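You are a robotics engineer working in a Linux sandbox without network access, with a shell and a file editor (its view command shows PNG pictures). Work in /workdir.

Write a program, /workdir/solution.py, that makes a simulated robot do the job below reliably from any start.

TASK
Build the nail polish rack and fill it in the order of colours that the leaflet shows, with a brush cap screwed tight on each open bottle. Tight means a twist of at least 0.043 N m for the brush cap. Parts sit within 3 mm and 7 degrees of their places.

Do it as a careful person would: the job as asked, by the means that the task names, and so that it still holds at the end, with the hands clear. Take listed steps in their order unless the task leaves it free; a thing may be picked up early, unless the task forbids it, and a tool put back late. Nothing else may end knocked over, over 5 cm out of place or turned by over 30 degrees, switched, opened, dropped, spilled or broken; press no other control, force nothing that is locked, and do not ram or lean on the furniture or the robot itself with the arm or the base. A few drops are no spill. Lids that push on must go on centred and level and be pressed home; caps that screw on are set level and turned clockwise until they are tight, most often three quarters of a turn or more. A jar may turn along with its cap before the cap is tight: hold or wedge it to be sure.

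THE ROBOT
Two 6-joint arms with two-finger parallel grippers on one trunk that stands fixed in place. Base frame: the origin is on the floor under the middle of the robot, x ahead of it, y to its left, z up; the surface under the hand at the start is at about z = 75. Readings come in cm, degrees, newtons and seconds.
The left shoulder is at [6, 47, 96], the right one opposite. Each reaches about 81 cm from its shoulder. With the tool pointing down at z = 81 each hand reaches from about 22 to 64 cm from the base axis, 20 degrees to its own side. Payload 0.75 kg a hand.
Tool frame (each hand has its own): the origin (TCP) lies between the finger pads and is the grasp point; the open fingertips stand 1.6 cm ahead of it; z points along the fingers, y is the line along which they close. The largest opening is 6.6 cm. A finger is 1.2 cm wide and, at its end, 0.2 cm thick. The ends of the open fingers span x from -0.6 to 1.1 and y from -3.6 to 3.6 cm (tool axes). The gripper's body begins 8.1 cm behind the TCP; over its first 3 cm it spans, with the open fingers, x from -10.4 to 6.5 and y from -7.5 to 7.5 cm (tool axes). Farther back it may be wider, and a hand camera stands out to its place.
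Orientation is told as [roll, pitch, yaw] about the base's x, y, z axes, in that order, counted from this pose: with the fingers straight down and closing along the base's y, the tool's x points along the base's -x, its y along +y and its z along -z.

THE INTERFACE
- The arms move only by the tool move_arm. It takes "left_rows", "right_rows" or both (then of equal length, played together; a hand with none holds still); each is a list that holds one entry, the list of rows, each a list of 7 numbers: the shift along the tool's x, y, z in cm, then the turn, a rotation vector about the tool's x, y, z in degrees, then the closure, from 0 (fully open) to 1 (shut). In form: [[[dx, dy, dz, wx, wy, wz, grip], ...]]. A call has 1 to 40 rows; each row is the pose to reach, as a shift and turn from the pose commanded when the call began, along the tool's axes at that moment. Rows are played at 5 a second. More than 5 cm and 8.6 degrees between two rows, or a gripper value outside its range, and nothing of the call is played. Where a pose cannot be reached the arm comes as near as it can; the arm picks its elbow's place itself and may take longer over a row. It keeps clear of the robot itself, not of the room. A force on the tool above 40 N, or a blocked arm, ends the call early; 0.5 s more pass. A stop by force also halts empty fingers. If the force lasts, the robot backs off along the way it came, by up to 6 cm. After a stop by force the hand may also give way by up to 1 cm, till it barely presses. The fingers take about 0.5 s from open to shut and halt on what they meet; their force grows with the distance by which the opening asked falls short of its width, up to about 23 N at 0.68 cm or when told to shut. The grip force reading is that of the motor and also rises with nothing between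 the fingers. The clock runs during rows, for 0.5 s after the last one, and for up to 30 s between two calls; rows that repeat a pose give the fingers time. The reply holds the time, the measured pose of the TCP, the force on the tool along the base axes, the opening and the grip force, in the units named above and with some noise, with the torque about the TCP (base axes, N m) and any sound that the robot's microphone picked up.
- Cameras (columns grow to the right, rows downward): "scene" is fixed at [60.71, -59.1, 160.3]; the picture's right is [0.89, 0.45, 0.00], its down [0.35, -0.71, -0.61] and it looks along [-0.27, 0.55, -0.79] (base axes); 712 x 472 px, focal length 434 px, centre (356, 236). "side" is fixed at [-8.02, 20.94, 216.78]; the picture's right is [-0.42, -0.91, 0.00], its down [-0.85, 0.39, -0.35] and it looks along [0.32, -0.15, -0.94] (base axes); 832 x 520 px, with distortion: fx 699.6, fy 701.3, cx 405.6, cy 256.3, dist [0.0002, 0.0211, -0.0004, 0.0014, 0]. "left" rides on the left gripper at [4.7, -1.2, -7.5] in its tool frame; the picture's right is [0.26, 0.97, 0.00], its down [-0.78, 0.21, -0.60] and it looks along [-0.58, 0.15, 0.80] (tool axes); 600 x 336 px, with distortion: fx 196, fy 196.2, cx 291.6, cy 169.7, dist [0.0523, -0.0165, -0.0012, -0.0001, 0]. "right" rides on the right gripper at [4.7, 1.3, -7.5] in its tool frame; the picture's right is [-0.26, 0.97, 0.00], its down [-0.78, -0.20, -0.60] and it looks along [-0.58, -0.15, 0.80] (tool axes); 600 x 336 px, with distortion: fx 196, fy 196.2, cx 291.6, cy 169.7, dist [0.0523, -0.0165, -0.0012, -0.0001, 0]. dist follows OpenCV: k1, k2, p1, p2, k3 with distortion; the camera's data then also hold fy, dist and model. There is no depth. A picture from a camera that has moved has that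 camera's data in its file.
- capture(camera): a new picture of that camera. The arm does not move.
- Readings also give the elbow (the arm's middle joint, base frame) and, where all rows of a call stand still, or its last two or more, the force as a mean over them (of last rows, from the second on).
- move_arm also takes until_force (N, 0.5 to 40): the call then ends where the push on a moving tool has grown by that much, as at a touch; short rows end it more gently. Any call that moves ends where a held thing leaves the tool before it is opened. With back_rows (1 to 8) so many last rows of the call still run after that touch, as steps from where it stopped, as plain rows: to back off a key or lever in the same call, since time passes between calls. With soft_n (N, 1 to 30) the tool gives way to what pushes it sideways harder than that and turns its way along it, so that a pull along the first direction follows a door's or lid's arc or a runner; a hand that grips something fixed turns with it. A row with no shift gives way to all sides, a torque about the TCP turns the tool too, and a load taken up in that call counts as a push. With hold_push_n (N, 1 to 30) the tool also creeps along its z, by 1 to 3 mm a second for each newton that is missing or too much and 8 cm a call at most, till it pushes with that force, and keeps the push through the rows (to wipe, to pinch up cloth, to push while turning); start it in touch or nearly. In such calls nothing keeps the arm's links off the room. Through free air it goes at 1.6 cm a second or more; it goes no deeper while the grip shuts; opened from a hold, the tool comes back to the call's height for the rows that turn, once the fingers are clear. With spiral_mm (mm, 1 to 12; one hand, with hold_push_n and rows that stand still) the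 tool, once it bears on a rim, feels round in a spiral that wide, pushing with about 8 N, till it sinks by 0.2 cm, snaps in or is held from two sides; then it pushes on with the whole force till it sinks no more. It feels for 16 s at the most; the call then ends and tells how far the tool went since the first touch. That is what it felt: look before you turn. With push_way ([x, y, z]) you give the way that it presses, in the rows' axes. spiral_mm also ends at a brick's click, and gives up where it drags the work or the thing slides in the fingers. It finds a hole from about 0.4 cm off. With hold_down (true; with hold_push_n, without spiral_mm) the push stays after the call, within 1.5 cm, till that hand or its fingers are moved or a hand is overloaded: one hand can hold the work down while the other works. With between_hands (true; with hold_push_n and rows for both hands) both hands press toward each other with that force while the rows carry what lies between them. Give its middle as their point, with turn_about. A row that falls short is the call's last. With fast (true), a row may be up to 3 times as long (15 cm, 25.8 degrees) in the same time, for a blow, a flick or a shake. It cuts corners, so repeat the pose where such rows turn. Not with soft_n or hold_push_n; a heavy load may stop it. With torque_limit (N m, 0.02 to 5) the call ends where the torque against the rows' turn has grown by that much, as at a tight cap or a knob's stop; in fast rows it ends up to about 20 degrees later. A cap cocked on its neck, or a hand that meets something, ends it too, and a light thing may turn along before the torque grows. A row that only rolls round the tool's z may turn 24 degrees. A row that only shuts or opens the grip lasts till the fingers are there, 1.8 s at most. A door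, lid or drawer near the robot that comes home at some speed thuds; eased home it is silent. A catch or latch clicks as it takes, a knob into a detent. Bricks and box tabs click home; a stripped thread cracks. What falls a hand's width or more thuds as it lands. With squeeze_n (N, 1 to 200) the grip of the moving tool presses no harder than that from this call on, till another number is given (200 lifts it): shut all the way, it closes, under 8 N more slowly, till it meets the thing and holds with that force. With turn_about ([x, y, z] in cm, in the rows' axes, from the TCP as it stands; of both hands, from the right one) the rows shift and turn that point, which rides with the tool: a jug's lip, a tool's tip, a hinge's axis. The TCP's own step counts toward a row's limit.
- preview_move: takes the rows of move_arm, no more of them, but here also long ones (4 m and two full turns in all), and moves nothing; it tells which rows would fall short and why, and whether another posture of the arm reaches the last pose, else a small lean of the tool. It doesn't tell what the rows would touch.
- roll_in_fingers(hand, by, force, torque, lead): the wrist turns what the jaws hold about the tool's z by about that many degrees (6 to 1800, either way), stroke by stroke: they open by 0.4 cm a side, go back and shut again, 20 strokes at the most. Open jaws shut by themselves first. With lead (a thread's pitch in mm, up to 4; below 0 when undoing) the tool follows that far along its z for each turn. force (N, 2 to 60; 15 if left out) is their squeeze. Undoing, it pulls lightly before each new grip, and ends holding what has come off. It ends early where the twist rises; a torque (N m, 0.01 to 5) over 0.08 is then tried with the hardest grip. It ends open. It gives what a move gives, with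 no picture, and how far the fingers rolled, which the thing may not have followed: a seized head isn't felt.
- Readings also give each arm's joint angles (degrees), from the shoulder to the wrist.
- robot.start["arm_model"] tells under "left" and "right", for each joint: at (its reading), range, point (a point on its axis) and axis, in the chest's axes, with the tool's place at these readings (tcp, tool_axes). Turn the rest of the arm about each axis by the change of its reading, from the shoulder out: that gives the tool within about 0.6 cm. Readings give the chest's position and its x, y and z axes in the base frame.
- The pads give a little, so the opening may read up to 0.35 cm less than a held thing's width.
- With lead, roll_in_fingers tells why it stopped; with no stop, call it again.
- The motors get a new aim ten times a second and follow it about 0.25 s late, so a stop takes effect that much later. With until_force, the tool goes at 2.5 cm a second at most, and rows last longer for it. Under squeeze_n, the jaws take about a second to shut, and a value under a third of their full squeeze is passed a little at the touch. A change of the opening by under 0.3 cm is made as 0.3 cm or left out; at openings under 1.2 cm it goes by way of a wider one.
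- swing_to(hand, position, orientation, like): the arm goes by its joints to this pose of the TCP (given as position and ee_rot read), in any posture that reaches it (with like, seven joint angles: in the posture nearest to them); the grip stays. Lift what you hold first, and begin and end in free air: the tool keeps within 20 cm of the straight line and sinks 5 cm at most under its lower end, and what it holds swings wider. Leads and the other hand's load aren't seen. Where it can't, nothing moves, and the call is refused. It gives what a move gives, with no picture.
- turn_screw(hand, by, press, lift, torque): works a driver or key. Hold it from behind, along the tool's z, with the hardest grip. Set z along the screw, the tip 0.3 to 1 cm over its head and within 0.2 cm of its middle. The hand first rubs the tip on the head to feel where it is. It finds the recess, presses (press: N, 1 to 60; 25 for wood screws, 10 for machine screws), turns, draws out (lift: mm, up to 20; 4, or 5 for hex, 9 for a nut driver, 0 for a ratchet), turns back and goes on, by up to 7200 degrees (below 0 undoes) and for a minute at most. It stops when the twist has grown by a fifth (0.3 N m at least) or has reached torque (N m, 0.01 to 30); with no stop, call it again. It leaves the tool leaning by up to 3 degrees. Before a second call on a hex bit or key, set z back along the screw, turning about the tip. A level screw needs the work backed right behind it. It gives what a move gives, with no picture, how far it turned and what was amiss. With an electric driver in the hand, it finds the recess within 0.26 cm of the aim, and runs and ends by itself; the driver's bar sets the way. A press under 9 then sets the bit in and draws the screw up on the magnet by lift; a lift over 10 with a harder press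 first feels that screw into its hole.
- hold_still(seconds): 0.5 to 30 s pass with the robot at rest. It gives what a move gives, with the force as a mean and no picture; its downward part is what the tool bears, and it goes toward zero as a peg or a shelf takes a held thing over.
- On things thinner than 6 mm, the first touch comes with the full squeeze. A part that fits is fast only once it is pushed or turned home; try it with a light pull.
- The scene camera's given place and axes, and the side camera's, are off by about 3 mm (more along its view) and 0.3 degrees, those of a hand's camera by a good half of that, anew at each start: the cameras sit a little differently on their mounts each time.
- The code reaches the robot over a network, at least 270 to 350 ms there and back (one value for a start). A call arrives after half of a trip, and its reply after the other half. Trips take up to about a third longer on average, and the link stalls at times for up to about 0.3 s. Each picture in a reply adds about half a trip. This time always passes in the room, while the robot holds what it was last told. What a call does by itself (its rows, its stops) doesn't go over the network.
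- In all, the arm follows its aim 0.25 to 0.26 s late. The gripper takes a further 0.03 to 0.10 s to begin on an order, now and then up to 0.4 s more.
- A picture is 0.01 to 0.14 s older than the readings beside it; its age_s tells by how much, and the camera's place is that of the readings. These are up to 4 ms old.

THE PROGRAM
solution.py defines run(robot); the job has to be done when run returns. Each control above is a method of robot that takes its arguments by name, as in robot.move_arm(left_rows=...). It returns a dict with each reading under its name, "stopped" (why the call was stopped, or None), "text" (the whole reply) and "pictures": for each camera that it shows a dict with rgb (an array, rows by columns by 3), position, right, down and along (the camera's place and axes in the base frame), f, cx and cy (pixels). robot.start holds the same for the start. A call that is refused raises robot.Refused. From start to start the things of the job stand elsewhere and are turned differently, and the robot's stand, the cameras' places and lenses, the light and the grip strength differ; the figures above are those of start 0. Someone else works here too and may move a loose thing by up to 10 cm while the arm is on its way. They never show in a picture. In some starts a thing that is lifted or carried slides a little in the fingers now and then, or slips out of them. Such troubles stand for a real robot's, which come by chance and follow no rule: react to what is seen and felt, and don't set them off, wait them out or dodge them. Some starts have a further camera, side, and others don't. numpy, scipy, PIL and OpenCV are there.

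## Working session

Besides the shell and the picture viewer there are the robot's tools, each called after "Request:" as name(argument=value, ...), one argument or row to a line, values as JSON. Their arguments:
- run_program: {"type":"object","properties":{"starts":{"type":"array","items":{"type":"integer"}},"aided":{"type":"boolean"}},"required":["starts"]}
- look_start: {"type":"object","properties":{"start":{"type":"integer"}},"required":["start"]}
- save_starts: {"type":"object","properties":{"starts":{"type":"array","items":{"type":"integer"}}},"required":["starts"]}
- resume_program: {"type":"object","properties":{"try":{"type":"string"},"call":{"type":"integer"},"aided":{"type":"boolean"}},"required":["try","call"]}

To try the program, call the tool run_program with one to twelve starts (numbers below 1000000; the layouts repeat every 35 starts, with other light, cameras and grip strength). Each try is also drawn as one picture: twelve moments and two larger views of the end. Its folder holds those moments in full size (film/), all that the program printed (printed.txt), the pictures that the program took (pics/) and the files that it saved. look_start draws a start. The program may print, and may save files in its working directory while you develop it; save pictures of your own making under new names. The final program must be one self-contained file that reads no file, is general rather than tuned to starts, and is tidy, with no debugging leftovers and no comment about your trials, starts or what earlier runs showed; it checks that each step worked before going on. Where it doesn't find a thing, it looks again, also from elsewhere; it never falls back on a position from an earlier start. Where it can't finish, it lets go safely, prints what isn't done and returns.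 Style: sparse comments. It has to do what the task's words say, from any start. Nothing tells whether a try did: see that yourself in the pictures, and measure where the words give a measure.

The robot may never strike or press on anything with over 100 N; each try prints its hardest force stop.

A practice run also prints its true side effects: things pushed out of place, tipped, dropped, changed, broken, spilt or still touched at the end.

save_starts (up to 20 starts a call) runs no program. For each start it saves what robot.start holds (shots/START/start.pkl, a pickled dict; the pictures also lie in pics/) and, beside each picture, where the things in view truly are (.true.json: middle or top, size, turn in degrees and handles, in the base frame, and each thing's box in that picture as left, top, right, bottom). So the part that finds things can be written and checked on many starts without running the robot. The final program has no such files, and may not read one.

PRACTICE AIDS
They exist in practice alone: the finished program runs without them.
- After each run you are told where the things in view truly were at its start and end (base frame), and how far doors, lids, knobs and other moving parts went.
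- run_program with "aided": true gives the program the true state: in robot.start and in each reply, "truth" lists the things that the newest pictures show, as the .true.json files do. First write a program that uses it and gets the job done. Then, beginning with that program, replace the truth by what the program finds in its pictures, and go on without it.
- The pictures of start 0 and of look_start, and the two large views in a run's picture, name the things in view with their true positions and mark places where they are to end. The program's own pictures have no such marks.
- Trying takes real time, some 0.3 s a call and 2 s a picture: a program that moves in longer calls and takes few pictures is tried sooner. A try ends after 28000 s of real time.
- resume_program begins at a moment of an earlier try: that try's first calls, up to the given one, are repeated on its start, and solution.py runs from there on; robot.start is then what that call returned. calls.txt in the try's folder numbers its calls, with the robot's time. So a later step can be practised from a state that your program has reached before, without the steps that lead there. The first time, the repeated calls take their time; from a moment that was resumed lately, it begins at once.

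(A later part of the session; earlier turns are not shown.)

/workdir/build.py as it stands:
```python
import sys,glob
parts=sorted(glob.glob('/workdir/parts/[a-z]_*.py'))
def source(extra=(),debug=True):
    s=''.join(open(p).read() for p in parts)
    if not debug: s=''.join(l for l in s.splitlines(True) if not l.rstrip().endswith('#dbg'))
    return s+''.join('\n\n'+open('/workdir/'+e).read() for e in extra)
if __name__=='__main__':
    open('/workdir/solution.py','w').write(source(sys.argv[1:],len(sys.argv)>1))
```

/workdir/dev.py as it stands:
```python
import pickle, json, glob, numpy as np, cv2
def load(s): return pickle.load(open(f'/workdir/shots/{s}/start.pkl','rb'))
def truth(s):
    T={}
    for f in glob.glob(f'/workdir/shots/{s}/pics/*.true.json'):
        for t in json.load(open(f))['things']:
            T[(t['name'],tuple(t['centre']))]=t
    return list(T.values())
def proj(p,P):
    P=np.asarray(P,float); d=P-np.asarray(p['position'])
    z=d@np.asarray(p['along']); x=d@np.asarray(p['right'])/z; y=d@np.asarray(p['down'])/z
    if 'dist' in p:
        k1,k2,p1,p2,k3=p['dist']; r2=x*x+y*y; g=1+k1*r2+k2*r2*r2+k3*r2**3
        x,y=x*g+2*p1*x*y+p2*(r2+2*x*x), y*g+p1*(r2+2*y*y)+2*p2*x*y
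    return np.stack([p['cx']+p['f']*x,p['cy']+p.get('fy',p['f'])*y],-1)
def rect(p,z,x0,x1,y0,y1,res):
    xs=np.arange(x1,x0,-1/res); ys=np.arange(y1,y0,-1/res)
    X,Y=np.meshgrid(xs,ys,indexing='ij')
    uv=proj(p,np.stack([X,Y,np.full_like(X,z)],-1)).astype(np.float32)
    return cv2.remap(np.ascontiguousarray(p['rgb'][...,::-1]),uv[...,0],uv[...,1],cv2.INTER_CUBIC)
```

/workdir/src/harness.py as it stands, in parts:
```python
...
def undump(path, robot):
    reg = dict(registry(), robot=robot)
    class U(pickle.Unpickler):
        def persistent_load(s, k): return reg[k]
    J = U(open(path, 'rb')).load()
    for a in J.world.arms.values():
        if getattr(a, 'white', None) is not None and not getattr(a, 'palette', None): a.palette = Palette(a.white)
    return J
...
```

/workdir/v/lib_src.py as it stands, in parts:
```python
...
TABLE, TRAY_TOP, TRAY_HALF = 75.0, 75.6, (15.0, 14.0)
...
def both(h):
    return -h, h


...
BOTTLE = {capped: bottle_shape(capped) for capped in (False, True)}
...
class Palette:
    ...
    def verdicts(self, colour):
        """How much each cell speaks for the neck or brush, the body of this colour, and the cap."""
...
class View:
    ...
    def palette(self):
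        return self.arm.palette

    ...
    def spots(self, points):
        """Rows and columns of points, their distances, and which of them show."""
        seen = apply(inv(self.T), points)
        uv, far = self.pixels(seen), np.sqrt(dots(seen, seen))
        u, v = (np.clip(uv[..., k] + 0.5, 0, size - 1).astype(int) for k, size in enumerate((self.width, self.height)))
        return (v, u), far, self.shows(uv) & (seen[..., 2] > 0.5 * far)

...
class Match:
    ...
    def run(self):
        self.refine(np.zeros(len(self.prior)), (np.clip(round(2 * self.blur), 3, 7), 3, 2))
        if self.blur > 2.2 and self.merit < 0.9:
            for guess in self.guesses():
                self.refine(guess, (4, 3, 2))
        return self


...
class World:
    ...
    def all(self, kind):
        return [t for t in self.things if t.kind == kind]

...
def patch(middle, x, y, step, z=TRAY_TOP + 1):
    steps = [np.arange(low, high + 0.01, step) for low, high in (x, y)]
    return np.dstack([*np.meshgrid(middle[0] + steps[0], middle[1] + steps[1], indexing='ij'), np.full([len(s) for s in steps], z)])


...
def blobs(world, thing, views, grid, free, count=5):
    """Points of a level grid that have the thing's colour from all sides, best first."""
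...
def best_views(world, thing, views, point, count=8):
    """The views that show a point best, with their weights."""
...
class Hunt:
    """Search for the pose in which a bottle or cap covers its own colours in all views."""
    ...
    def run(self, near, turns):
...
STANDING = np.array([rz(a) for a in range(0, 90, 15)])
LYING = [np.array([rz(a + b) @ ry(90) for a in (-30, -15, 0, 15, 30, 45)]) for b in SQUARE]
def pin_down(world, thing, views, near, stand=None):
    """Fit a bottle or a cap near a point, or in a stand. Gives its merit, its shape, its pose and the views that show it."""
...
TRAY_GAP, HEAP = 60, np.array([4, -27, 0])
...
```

```bash
cd /workdir; cat parts/h_small.py parts/d_palette.py
```

```text
# ---------------------------------------------------------------- finding bottles and caps

def patch(middle, x, y, step, z=TRAY_TOP + 1):
    steps = [np.arange(low, high + 0.01, step) for low, high in (x, y)]
    return np.dstack([*np.meshgrid(middle[0] + steps[0], middle[1] + steps[1], indexing='ij'), np.full([len(s) for s in steps], z)])


def learn_colours(world, tray, views):
    """A camera's palette, from the bare table; or from the darker tray, where the table dazzles it."""
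    solids = Solids([(t.T, t.shape.solids) for t in world.things])

    def colour_of(points):
        colours = []
        for view in views:
            at, _, shown = view.spots(points)
            colours.append(view.rgb[at][shown & ~solids.hide(view.T[:3, 3], points)])
        return np.median(np.vstack(colours), 0)

    table = patch(world.middle, (-18, 17), (-45, 45), 1.5, TABLE).reshape(-1, 3)
    white = colour_of(table[solids.distance(table) > 1.5])
    if white.max() > 248:
        white = colour_of(apply(tray.T, patch((0, 0), both(13), both(13), 1, 0).reshape(-1, 3))) / TRAY_SHARE
    return Palette(white)


def ground(world, points):
    """Height of the table, or of a tray, the base or a seated tier, under each point."""
    height = np.full(points.shape[:-1], TABLE)
    for thing in world.all('tray') + world.all('base'):
        plate = thing.shape.solids[0]
        inside = (np.abs((points - thing.at) @ thing.T[:3, :2]) < plate[3:5] - 0.1).all(-1)
        height[inside] = TABLE + 2 * plate[5]
    for tier in world.all('tier'):
        if tier.place:
            inside = (np.abs((points - tier.at) @ tier.T[:3, :2]) < TIER.solids[0, 3:5]).all(-1)
            height[inside & (points[..., 2] > tier.at[2])] = tier.at[2] + TIER.solids[0, 5]
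    return height


def sighted(world, thing, view, points):
    """As View.spots; but a black cap shows only where the table is behind it, not the robot's dark stand."""
    at, far, shown = view.spots(points)
    if thing.kind == 'cap':
        eye = view.T[:3, 3]
        shown &= eye[0] + (points[:, 0] - eye[0]) * (eye[2] - TABLE) / np.maximum(eye[2] - points[:, 2], 0.1) > world.edge + 0.2
    return at, far, shown


def blobs(world, thing, views, grid, free, count=5):
    """Points of a level grid that have the thing's colour from all sides, best first."""
    total, weight = 0, 0.3
    points = grid.reshape(-1, 3)
    for view in views:
        at, far, shown = sighted(world, thing, view, points)
        value = view.palette.verdicts(thing.colour)[thing.shape.paints[0], view.tones[at]]
        doubtful = shown & (cv2.dilate((value > 0.3).astype(np.uint8).reshape(grid.shape[:2]), np.ones((3, 3))).ravel() > 0)
        if doubtful.any():
            shown[doubtful] = ~world.blockers(view).hide(view.T[:3, 3], points[doubtful])
        good = shown * np.clip(25 / far, 0, 1.3) ** 2
        total, weight = total + good * np.maximum(value, -0.3), weight + good
    score = cv2.blur(np.float32(total / weight).reshape(grid.shape[:2]), (3, 3)) * free
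    found = []
    while len(found) < count and score.max() > 0.12:
        at = grid[np.unravel_index(score.argmax(), score.shape)]
        found.append(at)
        score[np.linalg.norm(grid - at, axis=2) < 2.3] = 0
    return found


def best_views(world, thing, views, point, count=8):
    """The views that show a point best, with their weights."""
    points = point + 0.9 * np.vstack([np.eye(3), -np.eye(3)[:2]])
    weights = []
    for view in views:
        _, far, shown = sighted(world, thing, view, points)
        weights.append((shown & ~world.blockers(view).hide(view.T[:3, 3], points, 1.5)).mean() ** 2 * min(25 / far[0], 1.5) ** 1.5)
    return [(views[k], weights[k]) for k in np.argsort(weights)[::-1][:count] if weights[k] > 0.1]


class Hunt:
    """Search for the pose in which a bottle or cap covers its own colours in all views."""

    def __init__(self, world, shape, colour, views):
        self.world, self.shape, self.colour, self.views = world, shape, colour, views
        self.middle, self.others = shape.solids[0, :3], Solids([(t.T, t.shape.solids) for t in world.things])
        parts = [skin_of(s * (1, 1, 1, 0.9, 0.9, 0.93, 0.9))[::2] for s in shape.solids]
        self.points, self.hull = np.vstack(parts) - self.middle, shape.skin[::3] - self.middle
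        self.paint = np.repeat(shape.paints, [len(p) for p in parts])
        self.weight = np.concatenate([np.full(len(p), (0.3, 1, 0.6)[k] / len(p)) for p, k in zip(parts, shape.paints)])

    def rested(self, R, at):
        hull = self.hull @ R.transpose(0, 2, 1) + at[:, None]
        return at + (ground(self.world, hull) - hull[..., 2]).max(1)[:, None] * UP

    def overlap(self, R, at):
        hull = self.hull @ R.transpose(0, 2, 1) + at[:, None]
        return np.clip(-self.others.distance(hull.reshape(-1, 3), 0) - 0.2, 0, 0.5).reshape(len(R), -1).mean(1)

    def score(self, R, at):
        points, total = self.points @ R.transpose(0, 2, 1) + at[:, None], 0
        for view, weight in self.views:
            spots, _, shown = view.spots(points)
            total = total + weight * (view.palette.verdicts(self.colour)[self.paint, view.tones[spots]] * shown) @ self.weight
        return total / (0.3 + sum(weight for _, weight in self.views))

    def score_of(self, T):
        return self.score(T[None, :3, :3], apply(T, self.middle)[None])[0]

    def run(self, near, turns):
        random = np.random.default_rng(2)
        spots = patch(near, both(0.8), both(0.8), 0.4, near[2]).reshape(-1, 3)
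        R, at = np.repeat(turns, len(spots), 0), np.tile(spots, (len(turns), 1))
        for size in (1, 0.7, 0.45, 0.25, 0):
            at = self.rested(R, at)
            score = self.score(R, at) - 4 * self.overlap(R, at) - 0.03 * np.minimum(np.abs(R[:, 2]).sum(1) - 1, 0.3)
            best = np.argsort(-score)[:8]
            kept = np.tile(best, 20)
            moves = random.standard_normal((len(kept), 6)) * size * (0.25, 0.25, 0, 9, 9, 12) * (np.arange(len(kept)) >= 8)[:, None]
            moves[1::2, 3:5] = 0
            R, at = Rotation.from_rotvec(moves[:, 3:] * RAD).as_matrix() @ R[kept], at[kept] + moves[:, :3]
        return float(score[best[0]]), pose(R[0], at[0]) @ shift(-self.middle)


STANDING = np.array([rz(a) for a in range(0, 90, 15)])
LYING = [np.array([rz(a + b) @ ry(90) for a in (-30, -15, 0, 15, 30, 45)]) for b in SQUARE]


def pin_down(world, thing, views, near, stand=None):
    """Fit a bottle or a cap near a point, or in a stand. Gives its merit, its shape, its pose and the views that show it."""
    views, found, best = best_views(world, thing, views, near), [], (0,)
    if not views:
        return best
    for shape in [thing.shape] if thing.identified else BOTTLE.values():
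        hunt = Hunt(world, shape, thing.colour, views)
        if stand is None:
            tried = [(*hunt.run(near, turns), hunt) for turns in LYING + [STANDING] * (thing.kind == 'bottle')]
            found += sorted(tried, key=lambda f: -f[0])[:3]
        else:
            found.append((hunt.score_of(stand), stand, hunt))
    top, views = max(f[0] for f in found), [view for view, _ in views[:6]]
    for _, T, hunt in [f for f in found if f[0] > max(top - 0.4 * abs(top), -0.15)]:
        thing.shape = hunt.shape
        thing.put(T, ROUGHLY)
        match = world.match(thing, views)
        if match:
            T = thing.T @ twist(np.median(match.error.reshape(-1, 6), 0))
            score = hunt.score_of(T) + 0.2 * (stand is not None)
            log('     pinned', str(thing), top, score, match.support)  #dbg
            if score > 0.05 and match.support > (0.62 if thing.kind == 'cap' else 0.55 - 0.1 * score):
                best = max(best, (score + match.support, hunt.shape, T, views), key=lambda b: b[0])
    thing.put(NOWHERE, ROUGHLY)
    return best


def stands_for(world, thing):
    """The poses in which a cap stands in the tray, or a bottle in a pocket."""
    if thing.kind == 'cap':
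        return [world.all('tray')[1].T @ shift(p) for p in STANDS]
    return [t.T @ shift(k * POCKET_PITCH, 0, 0.8 - POCKET_DEPTH) for t in world.all('tier') if t.place for k in (-1, 0, 1)]


NECK = np.array([r * heading(a) + z * UP for r, z in ((0.48, NECK_TOP), (0.5, NECK_TOP - 0.2)) for a in ALL_ROUND])


def is_covered(world, bottle, views):
    """A bare neck is bright, and one with a cap on it dark. None if it is out of sight."""
    points, shines = apply(bottle.T, NECK), []
    others = [(t.T, t.shape.solids) for t in world.things if t is not bottle]
    for view in views:
        at, far, shown = view.spots(points)
        shown &= ~Solids(others + world.body_of(view.arm.other)).hide(view.T[:3, 3], points)
        if shown.mean() > 0.8 and far.mean() < 35:
            shines.append(np.percentile((view.rgb[at] / view.palette.white).min(1)[shown], 55))
    log('     neck', str(bottle), np.array(shines))  #dbg
    return bool(np.mean(shines) < 0.52) if shines else None


def is_like(A, B):
    return norm(apply(A, 1.7 * UP) - apply(B, 1.7 * UP)) < 1.2 and angle(A[:3, 2], B[:3, 2]) < 25


def find_small(world, thing, views, near, reach):
    """Search for a bottle or a cap: in its stands, on the table and on the rack. True if it was found."""
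    is_cap, best = thing.kind == 'cap', (0,)
    taken = Solids([(t.T, t.shape.solids) for t in world.all('bottle') + world.all('cap')])
    solids = Solids([(t.T, t.shape.solids[t.kind in ('tray', 'base'):]) for t in world.things])
    spots = [(T[:3, 3] + 1.7 * UP, T) for T in stands_for(world, thing) if solids.distance(T[None, :3, 3] + 1.7 * UP)[0] > 0.3]
    rack = Solids([(world.all('base')[0].T, np.array([solid(both(11), both(10), both(30))]))])
    grids = [patch(near, both(reach), both(reach), 0.4, TABLE + (1.2 if is_cap else 1.9))]
    grids.append(patch(world.all('base')[0].at, both(13), both(13), 0.4, TABLE + 20))
    grids[1][..., 2] = ground(world, grids[1]) + (0.9 if is_cap else 1.4)
    for grid in grids:
        free = solids.distance(grid.reshape(-1, 3)).reshape(grid.shape[:2]) > 0.4
        free &= (grid[..., 0] > max(world.edge - 0.5, 21 * is_cap)) & (grid is grids[0] or grid[..., 2] > TABLE + 2.2)
        spots += [(p, None) for p in blobs(world, thing, views, grid, free)]
    for spot, stand in spots:
        merit, *found = pin_down(world, thing, views, spot, stand) if np.abs(spot - near)[:2].max() < reach + 1 else (0,)
        if found and taken.distance(apply(found[1], [1.7 * UP]))[0] > 0 and not any(is_like(found[1], T) for T in thing.mirages):
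            # The shadows in the rack look much like caps.
            best = max(best, (merit - 0.4 * (is_cap and rack.distance(spot[None])[0] < 0), *found), key=lambda b: b[0])
        if best[0] > 1.1:
            break
    if best[0]:
        _, thing.shape, T, views = best
        thing.put(T, ROUGHLY)
        thing.identified = True
        world.track(thing, views, -0.1)
    return best[0] > 0


# ---------------------------------------------------------------- colours

# Each colour as a share of the table's, and between which brightnesses it shows.
TINTS = {'red': (1, 0.25, 0.24, 0.26, 1.05), 'orange': (1, 0.53, 0.14, 0.33, 1.25), 'yellow': (1, 0.87, 0.18, 0.33, 1.3),
         'green': (0.47, 1, 0.47, 0.2, 1.0), 'teal': (0.36, 0.9, 1, 0.28, 1.25), 'blue': (0.29, 0.44, 1, 0.22, 1.1),
         'purple': (0.69, 0.39, 1, 0.19, 0.95), 'pink': (1, 0.62, 0.86, 0.34, 1.3), 'brown': (1, 0.67, 0.53, 0.13, 0.66),
         'black': (0.8, 0.84, 1, 0.08, 0.42), 'white': (0.8, 0.86, 1, 0.55, 1.7),
         'table': (1, 1, 1, 0.42, 1.3), 'tray': (1, 0.8, 0.65, 0.42, 0.98), 'wood': (1, 0.93, 0.82, 0.5, 1.3)}
TRAY_SHARE = np.array([0.69, 0.555, 0.45])
WARMER = {'black': 2.0, 'brown': 1.6, 'tray': 0.4}
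BLUR = {'brown': (0.9, 1.2, 1), 'tray': (0.7, 1, 1)}
GLOSSES = (0, 1), (0.006, 0.6), (0.015, 0.4), (0.03, 0.25), (0.06, 0.15), (0.1, 0.08)
TONE = {name: k for k, name in enumerate(TINTS)}
PAINTS, GROUND = list(TINTS)[:9], [TONE['table'], TONE['tray'], TONE['wood']]
TONE_LOW, TONE_CELL, TONE_CELLS = np.array([-1.3, -1.3, -2.6]), np.array([0.04, 0.04, 0.1]), (74, 80, 34)


def tone_cell(shares):
    """Cell of a colour in the space of two hues and brightness."""
    r, g, b = np.moveaxis(np.log(shares + 0.08), -1, 0)
    cell = ((np.stack([r - g, g - b, (r + g + b) / 3], -1) - TONE_LOW) / TONE_CELL).astype(np.int32)
    return np.ravel_multi_index(np.moveaxis(cell, -1, 0), TONE_CELLS, mode='clip').astype(np.int32)


class Palette:
    """How one camera shows each of the colours: in shade, gloss and warm reflected light, and where it is dazzled.
    white is the table's colour in that camera."""

    def __init__(self, white):
        self.white, self.kept = np.float32(white), {}
        chances = np.array([self.spread(name) for name in TINTS]).T
        self.chances = chances / (chances.sum(1, keepdims=True) + 0.002)

    def spread(self, name):
        *tint, dim, bright = TINTS[name]
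        count = np.zeros(np.prod(TONE_CELLS), np.float32)
        light = np.geomspace(dim, bright, 40)[:, None]
        shade = np.interp(light, (dim, bright), (1, 0.1))
        for (gloss, weight), warmth in itertools.product(GLOSSES if name in PAINTS else ((0, 3),), np.linspace(0, 1, 6)):
            warm = 1 - warmth * WARMER.get(name, 1) * np.array([0, 0.1, 0.22]) * shade
            mirrored = gloss * (np.array([0.7, 0.8, 1]) + warmth * shade * (0.4, 0.2, -0.15))
            shares = ((light * tint * warm) ** 2.2 + mirrored) ** (1 / 2.2)
            np.add.at(count, tone_cell(np.minimum(shares, 255 / self.white)), weight)
        blur = BLUR.get(name, (1.5, 2, 1) if name in PAINTS else (1.1, 1.1, 1))
        return gaussian_filter(count.reshape(TONE_CELLS), blur).ravel()

    def cells(self, rgb):
        return tone_cell(rgb / self.white)

    def verdicts(self, colour):
        """How much each cell speaks for the neck or brush, the body of this colour, and the cap."""
        if colour not in self.kept:
            worth = np.zeros((3, len(TINTS)), np.float32)
            worth[:, GROUND] = -1
            worth[0, [TONE['white'], TONE['black']]] = 1, 0.3
            worth[2, [TONE['black'], TONE['brown'], TONE['white']]] = 1, 0.4, 0.1
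            if colour:
                worth[1, [TONE['white'], TONE['black'], TONE[colour]]] = -0.1, -0.15, 1
                worth[[0, 2], TONE[colour]] = -0.2
            self.kept[colour] = worth @ self.chances.T
        return self.kept[colour]
```

```bash
cd /workdir; cat parts/k_survey.py; cat v/r3.py; ls runs/056_start213 | head -30; ls runs/056_start213/pics | head -20
```

```text
# ---------------------------------------------------------------- the first look round

ON_TABLE, LEAFLET_SPREAD = (1, 1, 0.02, 0.03, 0.03, 2), (1, 1, 0.3, 0.5, 1, 1.5)
TRAY_GAP, HEAP = 60, np.array([4, -27, 0])
# A bottle with one edge of its foot in the pocket and the other on the rim.
PERCHED = np.array([pose(rz(a)) @ shift(-0.35, 0, 0.7) @ pose(ry(26)) for a in SQUARE])
# Beyond the workplace stand other people's things.
CLUTTER = np.array([solid((36, 90), both(120), (0, 22)), solid((-25, 36), (60, 120), (0, 12)), solid((-25, 36), (-120, -66), (0, 10))])


def find_trays(world, left, right, views):
    """The trays lie side by side in front of the robot's platform, with room for the base between them."""
    plan = Plan((44, 0), 62, TRAY_TOP, 0.5)
    slopes = plan.slopes(views, 0.6) * (plan.points[..., :1] > 10)
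    halves = [slopes * (plan.points[..., 1:2] * side > -2) for side in (1, -1)]
    lefts, rights = ([T for _, T in scan(plan, half, TRAY_PATTERN, range(-8, 9, 2), 3) if T[0, 3] > 24] for half in halves)

    def beside(T):
        return [other for other in rights if norm((T - other)[:3, 3] - TRAY_GAP * EY) < 12]

    return (world.settle(left, [T for T in lefts if beside(T)], ON_TABLE, views, 0.4)
            and world.settle(right, beside(left.T), ON_TABLE, views, 0.4))


def find_base(world, base, views, near, reach):
    plan = Plan(near, reach + 14, TABLE + 2 * BASE_TOP, 0.25)
    found = scan(plan, plan.slopes(views, 0.3), BASE_PATTERN, range(0, 360, 4), 2)
    reverse = shift(0, 2 * ROW_Y, 0) @ pose(rz(180))
    guesses = [shift(0, 0, -BASE_TOP) @ T @ way for _, T in found for way in (pose(), reverse)]
    if any(thing.holder is base for thing in world.things):
        guesses += [shift(x, y, 0) @ base.T for x, y in itertools.product((-1.5, 0, 1.5), repeat=2)]
    return world.settle(base, guesses, (0.6, 0.6, 0.02, 0.03, 0.03, 3), views)


def find_tier(world, tier, views, near, reach):
    plan = Plan(near, reach + 10, TRAY_TOP + 1.4, 0.2)
    others = Solids([(t.T, t.shape.solids) for t in world.all('tier')])
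    if all(side.place for side in world.all('side')):
        seats = [world.all('base')[0].T @ tier_pose(row) for row in (-1, 0, 1)]
        if world.settle(tier, [T for T in seats if others.distance(T[None, :3, 3])[0] > 0], (0.4, 0.4, 0.6, 5, 4, 2), views):
            return True
    for _, T in scan(plan, plan.slopes(views, 0.25), TIER_PATTERN, range(0, 180, 3), 9):
        T[2, 3] = ground(world, apply(T, [(-5, 0, 0), (5, 0, 0)])).mean() + 0.8
        if others.distance(apply(T, [(-6, 0, 0), (0, 0, 0), (6, 0, 0)])).min() > 0.8:
            if world.settle(tier, [T], (0.3, 0.3, 0.3, 4, 4, 2), views):
                return True
    return False


def find_side(world, side, views):
    guesses = [holder.T @ local for holder, local in side_stands(world, side)]
    return world.settle(side, guesses, (0.4, 0.15, 0.1, 1, 1, 1), views, 0.35)


def find(world, thing, views, near, reach):
    """Search the pictures for a thing within some reach of a point."""
    if thing.kind == 'base':
        return find_base(world, thing, views, near, reach)
    thing.put(NOWHERE, ROUGHLY)
    if thing.kind == 'tier':
        found = find_tier(world, thing, views, near, reach)
    elif thing.kind == 'side':
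        found = find_side(world, thing, views)
    else:
        found = find_small(world, thing, views, near, reach)
    if not found:
        thing.put(NOWHERE, ROUGHLY)
    log('find', str(thing), found, thing.at, angle(thing.T[:3, 2], UP))  #dbg
    return found


def seek(world, thing, reach=11):
    """Look for a thing round where it was last seen, then with the other hand, then everywhere. True if it was found."""
    if thing.kind != 'base':
        thing.vanish()
    near = thing.last_seen if thing.missing else thing.at
    world.unseen.append((shift(near[0], near[1], TABLE), np.array([solid(both(40), both(40), (0, 9))])))
    try:
        arms, views = world.nearest_first(near), []
        rounds = [(arms[0], near, reach, 4), (arms[0], near, reach + 10, 6), (arms[1], near, reach + 10, 5)]
        rounds += [(arm, world.middle + HEAP * (1, -np.sign(SHOULDER[arm.name][1]), 1), 30, 10) for arm in arms]
        for arm, middle, half, count in rounds:
            points = patch(middle, both(half), both(half), 3).reshape(-1, 3)
            world.park(arm.other)
            views += cover(world, arm, points[points[:, 0] > world.edge], count)
            if find(world, thing, views, middle, half):
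                return True
    finally:
        world.unseen.pop()
    return False


def check_neck(world, thing, views):
    """See whether a bottle has a cap on. Unless it is just being capped, its outline has to bear out a change."""
    covered = is_covered(world, thing, views) if thing.kind == 'bottle' else None
    if covered is None or thing.shape is BOTTLE[covered]:
        return
    supports = []
    for capped in (not covered, covered):
        thing.shape = BOTTLE[capped]
        match = world.match(thing, views)
        supports.append(match.support if match else 0)
    log('     RESHAPE', str(thing), covered, np.array(supports))  #dbg
    if thing.tight and supports[1] < max(supports[0], 0.6):
        thing.shape = BOTTLE[not covered]


def find_again(world, thing):
    """Take a better look at where a thing was; if it is not there, search for it."""
    if not thing.missing:
        arm, was, views = world.nearest_first(thing.at)[0], thing.T, []
        world.open_up(arm)
        world.park(arm.other)
        for _ in range(2):
            if world.turn_to(arm, thing, views):
                views += world.look(arm, but=thing)
        if views and thing.kind == 'cap' and abs(was[2, 2]) < 0.5 and not find(world, thing, views, thing.middle, 3):
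            thing.put(was, ROUGHLY)
        check_neck(world, thing, views)
        if views and confirm(world, thing, views, (0.6, 0.6, 0.4, 6, 6, 12)):
            if gap(was, thing.T)[0] < 0.4:
                thing.least_support = max(thing.least_support - 0.08, 0.3)
            if thing.place and not thing.place.holds(thing):
                thing.place = None
            return check_neck(world, thing, views)
        if thing.kind == 'bottle' and thing.place and world.settle(thing, thing.place.T @ PERCHED, (0.3, 0.3, 0.3, 5, 5, 5), views, 0.55):
            thing.place = None
            return check_neck(world, thing, views)
        if thing.kind == 'tier' and any(other.holder is thing for other in world.things):
            return
        if thing.kind == 'cap':
            thing.mirages.append(thing.T)
    thing.place, thing.identified = None, thing.identified and thing.tight
    seek(world, thing)


def glance(world, arm, q):
    world.go(arm, q)
    view = arm.look()
    for kind in ('base', 'tray', 'tier', 'side'):
        for mark in world.all(kind):
            world.track(mark, [view], max(0.6 - mark.least_support, 0))
    return view


def towards(arm, point):
    return unit((SHOULDER[arm.name] - point) * (1, 1, 0))


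def learn_arm(world, arm, mark):
    """Look at one thing with the wrist turned in several ways."""
    views = []
    for distance, roll in ((32, 0), (32, 70), (30, 140), (28, -130), (28, -60)):
        solids = world.obstacles(arm)
        for share, lean in itertools.product((1, 0.75), (0.5, 0.8, 0.2, 1.2)):
            q = world.viewpoint(arm, solids, mark.at, distance, UP + lean * towards(arm, mark.at), roll * share)
            if q is not None:
                views.append(glance(world, arm, q))
                if len(views) < 4:
                    world.find_fingers(arm, views[-1])
                break
    return views


def cover(world, arm, points, count, distance=25):
    """Pictures that between them show each of the points from several sides."""
    world.open_up(arm)
    points = points.reshape(-1, 3)
    solids, view = world.obstacles(arm), copy.copy(arm.look())
    view.arm, options = None, []
    for target, lean, roll in itertools.product(points[::len(points) // 30 + 1], (0, 0.5), range(0, 360, 45)):
        q = world.viewpoint(arm, solids, target, distance, UP + lean * towards(arm, target), roll)
        if q is not None:
            view.given = arm.pose_of(q) @ arm.eye
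            seen, ray = apply(inv(view.given), points), unit(points - view.given[:3, 3])
            far = np.linalg.norm(seen, axis=1)
            good = view.shows(view.pixels(seen)) * (seen[:, 2] > 0.55 * far) * (distance / far) ** 2 * -ray[:, 2]
            options.append((q, good[:, None, None] * (np.eye(3) - ray[:, None] * ray[:, :, None])))
    known, chosen, views = np.tile(0.1 * np.eye(3), (len(points), 1, 1)), [], []
    for _ in range(min(count, len(options))):
        k = np.argmin([np.linalg.inv(known + more).trace(axis1=1, axis2=2).sum() for _, more in options])
        q, more = options.pop(k)
        known += more
        chosen.append(q)
    while chosen:
        with contextlib.suppress(Failed):
            views.append(glance(world, arm, chosen.pop(np.argmin([np.abs(q - arm.q).max() for q in chosen]))))
    return views


def face_leaflet(world, arm, leaflet, asides):
    target, front = apply(leaflet.T, MAP_MIDDLE), leaflet.T[:3, 2]
    solids, views = world.obstacles(arm), []
    for aside in asides:
        for distance, rise, roll in itertools.product((17, 20, 24, 28), (0.3, 0.8, 1.5), (0, 180, 45, -45, 90, -90, 135, -135)):
            q = world.viewpoint(arm, solids, target, distance, front + rise * UP + aside * EY, roll, 2)
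            if q is not None:
                views.append(glance(world, arm, q))
                break
    return views


def find_workplace(world):
    """Find the trays and the base from afar; if need be, with the arms swung aside and their cameras too."""
    left, right = (world.add('tray', TRAY[name], NOWHERE, ON_TABLE) for name in ('left', 'right'))
    base = world.add('base', BASE, NOWHERE, ON_TABLE)
    for swing in (0, 35, -35):
        for arm in world.arms.values():
            arm.sweep([world.raised(arm, arm.q, 6), PARKED[arm.name] + np.sign(SHOULDER[arm.name][1]) * swing * np.eye(6)[0]])
        views = world.fixed_views() + [arm.look() for arm in world.arms.values() if swing]
        if find_trays(world, left, right, views):
            world.middle = (left.at + right.at) / 2
            if find_base(world, base, views, world.middle, 12):
                return base
    raise Failed('the base and the trays are not in sight')


def find_order(world, leaflet, views):
    left, right = world.arms.values()
    for arm, asides in ((right, (0.3, -0.3)), (right, (0, 0.6)), (left, (0, 0.3, 0.6))):
        views += face_leaflet(world, arm, leaflet, asides)
        world.settle(leaflet, [leaflet.T], LEAFLET_SPREAD, views, 0.3)
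        order = read_leaflet(leaflet, views)
        if order:
            return order
    raise Failed('the leaflet cannot be read')


def survey(world):
    """Find everything, and learn from it where the hands truly are. Gives each colour's pocket."""
    left, right = world.arms.values()
    base, trays = find_workplace(world), world.all('tray')
    middle = world.middle
    world.unseen = [(shift(middle), np.array([solid((-25, 50), both(75), (0, 10))]))]
    leaflet = world.add('leaflet', LEAFLET, flat(middle[0] + 18.4, middle[1], TABLE + 0.4, -90) @ pose(rx(60)), LEAFLET_SPREAD)
    parts = [world.expect(kind, shape, trays[0].at) for kind, shape in [('tier', TIER)] * 3 + [('side', SIDE)] * 2]

    views = learn_arm(world, left, base) + cover(world, left, patch(trays[0].at, (-18, 24), (-14, 16), 3), 5)
    for part in parts:
        find(world, part, views[-5:] if part.kind == 'tier' else views, trays[0].at, 20)
    left.palette = learn_colours(world, trays[0], views)
    world.park(left)

    others, views = views, learn_arm(world, right, base)
    world.settle(leaflet, [leaflet.T], LEAFLET_SPREAD, others + views, 0.3)
    views += cover(world, right, patch(middle, (-21, 29), (-54, -2), 3), 12)
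    right.palette = learn_colours(world, trays[1], views)
    order = find_order(world, leaflet, views)
    world.edge = find_table_edge(world, others + views)
    find_dryer(world, views)
    heap = middle + HEAP
    bottles = [world.expect('bottle', BOTTLE[True], heap, colour) for colour in PAINTS]
    for bottle in bottles:
        find(world, bottle, views, heap, 32)
    for thing in parts + bottles:
        if thing.missing:
            seek(world, thing, 20)
    for cap in [world.expect('cap', CAP, heap) for bottle in bottles if bottle.shape is BOTTLE[False] and not bottle.missing]:
        if not find(world, cap, views, heap, 32):
            seek(world, cap, 20)
    world.unseen = [(shift(middle), CLUTTER)]
    world.park(right)
    world.views = others, views  #dbg
    return order
from lib import *
# redo the survey's finding from its views with fresh palettes
import lib
for r in sys.argv[1:]:
  for d in sorted(glob.glob('/workdir/runs/%s*'%r)):
    J=undump(sorted(glob.glob(d+'/ck_*'))[0],None); W=J.world
    if not J.order: continue
    W.known.__dict__.setdefault('spare',[])
    others,views=W.views; heap=W.middle+HEAP
    old={t:(t.middle.copy(),t.shape) for t in W.all('bottle')+W.all('cap')}
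    for t in old: t.put(NOWHERE,ROUGHLY); t.identified=t.kind=='cap'; t.mirages=[]
    dry=[t.at for t in W.all('dryer')]
    for t in W.all('dryer'): W.forget(t)
    t0=time.time()
    for a,tray,vs in zip(W.arms.values(),W.all('tray'),W.views): a.palette=learn_colours(W,tray,vs)
    print(d[-12:],[a.palette.white for a in W.arms.values()],'%.1fs'%(time.time()-t0),'edge %.2f %.2f'%(W.edge,find_table_edge(W,others+views)),read_leaflet(W.all('leaflet')[0],views)==J.order)
    find_dryer(W,views); print('   dryer',dry,[t.at for t in W.all('dryer')])
    things=list(old)+[W.expect('cap',CAP,heap) for _ in range(4-len(W.all('cap')))]
    for t in things:
        ok=find(W,t,views,heap,32)
        e=norm(t.middle-old[t][0]) if t.kind=='bottle' else min(norm(t.middle-old[c][0]) for c in W.all('cap') if c in old)
        if not ok or e>.7 or len(sys.argv)==2 and len(r)>5: print('    ',str(t),ok,np.round(t.middle,1),'tilt %.0f'%angle(t.T[:3,2],UP),t.shape is BOTTLE[True],np.round(old[t][0],1) if t in old else '',flush=True)
calls.txt
ck_0147.pkl
ck_0170.pkl
ck_0190.pkl
ck_0223.pkl
ck_0251.pkl
ck_0283.pkl
ck_0311.pkl
ck_0343.pkl
ck_0452.pkl
ck_0533.pkl
ck_0646.pkl
ck_0670.pkl
ck_0673.pkl
ck_0710.pkl
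ck_0735.pkl
ck_0759.pkl
ck_0784.pkl
ck_0808.pkl
ck_0836.pkl
ck_0841.pkl
ck_0925.pkl
ck_0939.pkl
ck_1022.pkl
ck_1104.pkl
ck_1125.pkl
ck_1187.pkl
ck_1285.pkl
ck_1315.pkl
ck_1316.pkl
000_left.json
000_left.png
000_right.json
000_right.png
000_scene.json
000_scene.png
000_side.json
000_side.png
004_scene.json
004_scene.png
005_side.json
005_side.png
008_left.json
008_left.png
010_left.json
010_left.png
013_left.json
013_left.png
017_left.json
017_left.png
```

```bash
cd /workdir; cat > v/w1.py <<'EOF'
from lib import *
d='/workdir/runs/056_start213'
J=undump(sorted(glob.glob(d+'/ck_*'))[0],None); W=J.world
others,views=W.views
p=np.array([63.0,-30.5,76.3])
b=[t for t in W.all('bottle') if t.colour=='brown'][0]
bv=best_views(W,b,views,p,12)
tiles=[]
for v,w in bv:
    at,far,shown=v.spots(p[None])
    y,x=at[0][0],at[1][0]
    h=int(196*6/far[0])
    im=cv2.copyMakeBorder(v.rgb.astype(np.uint8),h,h,h,h,cv2.BORDER_CONSTANT)[y:y+2*h,x:x+2*h]
    val=v.palette.verdicts('brown')[1,v.tones]
    vi=cv2.copyMakeBorder(np.uint8((val+1)*127),h,h,h,h,cv2.BORDER_CONSTANT)[y:y+2*h,x:x+2*h]
    im=cv2.resize(im,(240,240),interpolation=cv2.INTER_CUBIC); vi=cv2.resize(vi,(240,240),interpolation=cv2.INTER_NEAREST)
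    tiles.append(np.vstack([im,np.dstack([vi]*3)]))
    print(round(w,2),far,v.rgb[y,x],v.rgb[y,x]/v.palette.white)
print(W.arms['right'].palette.white)
while len(tiles)%6: tiles.append(0*tiles[0])
Image.fromarray(np.vstack([np.hstack(tiles[i:i+6]) for i in range(0,len(tiles),6)])).save('v/a.png')
EOF
./py v/w1.py; cat lib.py | head -60
```

```text
0.88 [26.93] [116  80  57] [0.54 0.39 0.34]
0.86 [27.49] [129 101  85] [0.6  0.49 0.5 ]
0.82 [28.2] [110  74  51] [0.51 0.36 0.3 ]
0.82 [28.25] [112  75  51] [0.52 0.36 0.3 ]
0.79 [29.1] [123  93  74] [0.57 0.45 0.44]
0.69 [31.49] [123  88  67] [0.57 0.43 0.39]
0.69 [32.14] [109  72  49] [0.51 0.35 0.29]
0.62 [34.02] [115  83  64] [0.53 0.4  0.38]
0.36 [48.25] [130 103  85] [0.6 0.5 0.5]
0.34 [50.75] [77 55 38] [0.36 0.27 0.22]
0.16 [43.22] [107  76  56] [0.5  0.37 0.33]
[215. 206. 170.]
import build,pickle,sys,glob,json,os,time
exec(compile(build.source(),'/workdir/v/lib_src.py','exec')); open('/workdir/v/lib_src.py','w').write(build.source())
from mont import mont
from dev import load,truth
np.set_printoptions(precision=2,suppress=True,linewidth=190)
def log(*a): pass
def snap(*a): pass
class Stub:
    def __init__(s,start): s.start=start
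def dot(im,uv,col,k=1,r=.6):
    for u in uv:
        if np.abs(u).max()<3000: cv2.circle(im,(int(((u[0]+.5)*k-.5)*16),int(((u[1]+.5)*k-.5)*16)),int(r*16),col,-1,cv2.LINE_AA,4)
def big(v,k=1,g=.75):
    im=np.clip(255*(v.rgb[...,::-1]/255.)**g,0,255).astype(np.uint8)
    return cv2.resize(im,None,fx=k,fy=k,interpolation=cv2.INTER_CUBIC) if k!=1 else im
def views(path):
    x,P,st,L=pickle.load(open(path,'rb')); out=[]
    for tag,h,p,T,j in L:
        v=View(p); v.given=T; v.tag=tag; v.h=h; out.append(v)
    return st,out
def ortho(v,T,xr,yr,res,g=.7):
    """picture of the plane z=0 of frame T; x right, y up"""
    X,Y=np.meshgrid(np.arange(xr[0],xr[1],1/res),np.arange(yr[1],yr[0],-1/res)); uv=v.project(apply(T,np.dstack([X,Y,0*X]))).astype(np.float32)
    return cv2.remap(big(v,1,g),uv,None,cv2.INTER_CUBIC)
def grid(im,xr,yr,res,step=1):
    for x in np.arange(np.ceil(xr[0]),xr[1],step):
        cv2.putText(im,'%d'%x,(int((x-xr[0])*res)-4,im.shape[0]-3),0,.35,(0,255,255),1)
        for y in np.arange(np.ceil(yr[0]),yr[1],step): cv2.circle(im,(int(round((x-xr[0])*res)),int(round((yr[1]-y)*res))),1,(0,0,255),-1)
    for y in np.arange(np.ceil(yr[0]),yr[1],step): cv2.putText(im,'%d'%y,(1,int((yr[1]-y)*res)+4),0,.35,(0,255,255),1)
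    return im
import io,traceback
_log=log
exec(open('/workdir/src/harness.py').read()); log=_log
def rundir(r): return sorted(glob.glob('/workdir/runs/%s*'%r))[0]
def ck(r,n):
    return undump('%s/ck_%04d.pkl'%(rundir(r),n),None)
def picture(r,name):
    f='%s/pics/%s'%(rundir(r),name); p=json.load(open(f+'.json')); p=p.get('camera',p) if isinstance(p.get('camera'),dict) else p
    p['rgb']=cv2.imread(f+'.png')[...,::-1]; return p
def pic(W,r,name,width=None):
    p=picture(r,name); h=name.split('_')[1]
    if h not in W.arms: return View(p)
    a=W.arms[h]; T=View(p).given@inv(a.eye); keep=a.stance,a.width
    a.stance=Stance(a,T,inverse(shift(-SHOULDER[h])@T))
    if width is not None: a.width=width
    v=View(p,a); a.stance,a.width=keep
    return v
def pics(W,r,a,b,width=6.6):
    S=shots_of(r); return [pic(W,r,os.path.basename(S[n])[:-4],width) for n in sorted(S) if a<=n<=b]
def crop(v,at,half,k,marks=(),g=.6):
    uv=v.project(np.array([at]))[0]; im=big(v,k,g)
    for pts,col in marks: dot(im,pts,col,k,1)
    x,y=(np.clip(uv,0,(v.width,v.height))*k).astype(int); h=half; im=cv2.copyMakeBorder(im,h,h,h,h,0)
    return im[y:y+2*h,x:x+2*h]
def outline(v,shape,T,blockers=None):
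    s=Sight(v,shape.edges,inv(v.T)@T,blockers or Scenery([(T,shape.solids)],[(NOWHERE,shape.solids)]))
    return s.lay(np.zeros(6))[0] if s.count else np.zeros((0,2))
def sheet(ims,cols,path='/workdir/v/a.png'):
    h=max(i.shape[0] for i in ims); w=max(i.shape[1] for i in ims)
    ims=[cv2.copyMakeBorder(i,0,h-i.shape[0],0,w-i.shape[1],0) for i in ims]; ims+=[0*ims[0]]*(-len(ims)%cols)Traceback (most recent call last):
  File "/workdir/v/w1.py", line 21, in <module>
    Image.fromarray(np.vstack([np.hstack(tiles[i:i+6]) for i in range(0,len(tiles),6)])).save('v/a.png')
    ^^^^^
NameError: name 'Image' is not defined
```

```bash
cd /workdir; sed -i "s/^Image.fromarray(\(.*\)).save('v\/a.png')/cv2.imwrite('v\/a.png',(\1)[...,::-1])/" v/w1.py; cat >> v/w1.py <<'EOF'
vs=best_views(W,b,views,p)
print(blobs(W,b,views,patch(W.middle+HEAP,both(32),both(32),0.4,TABLE+1.9),1))
def log(*a): print(*a)
for sh in BOTTLE.values():
    h=Hunt(W,sh,'brown',vs)
    for turns in LYING+[STANDING]:
        s,T=h.run(p,turns); print(s,T[:3,3],T[:3,2])
print(pin_down(W,b,views,p)[:1])
EOF
./py v/w1.py
```

```text
0.88 [26.93] [116  80  57] [0.54 0.39 0.34]
0.86 [27.49] [129 101  85] [0.6  0.49 0.5 ]
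0.82 [28.2] [110  74  51] [0.51 0.36 0.3 ]
0.82 [28.25] [112  75  51] [0.52 0.36 0.3 ]
0.79 [29.1] [123  93  74] [0.57 0.45 0.44]
0.69 [31.49] [123  88  67] [0.57 0.43 0.39]
0.69 [32.14] [109  72  49] [0.51 0.35 0.29]
0.62 [34.02] [115  83  64] [0.53 0.4  0.38]
0.36 [48.25] [130 103  85] [0.6 0.5 0.5]
0.34 [50.75] [77 55 38] [0.36 0.27 0.22]
0.16 [43.22] [107  76  56] [0.5  0.37 0.33]
[215. 206. 170.]
[array([ 61.85, -30.26,  76.9 ]), array([ 51.45, -39.06,  76.9 ]), array([ 63.85, -31.46,  76.9 ])]
0.1646148953174159 [ 61.18 -30.31  76.36] [ 0.96 -0.27  0.02]
-0.0560743433258233 [ 63.59 -31.25  76.37] [-0.9   0.43  0.03]
-0.03863319282595663 [ 63.63 -31.18  76.35] [-0.92  0.39  0.  ]
0.17237655873058008 [ 61.03 -30.48  76.35] [ 0.98 -0.2   0.  ]
0.05079457363336809 [ 62.75 -30.76  75.2 ] [-0.03 -0.12  0.99]
-0.08276056603121364 [ 60.99 -30.08  76.35] [ 0.92 -0.4   0.  ]
-0.2618958638098456 [ 62.26 -31.    76.35] [0.15 0.99 0.  ]
-0.3118502470338464 [ 63.52 -31.78  76.21] [-0.58  0.58  0.58]
-0.08136616315792496 [ 61.1  -30.64  76.38] [ 0.96 -0.28  0.08]
-0.10849978897014942 [ 62.44 -30.94  75.  ] [0. 0. 1.]
(np.float64(0.6568062842979782),)
```

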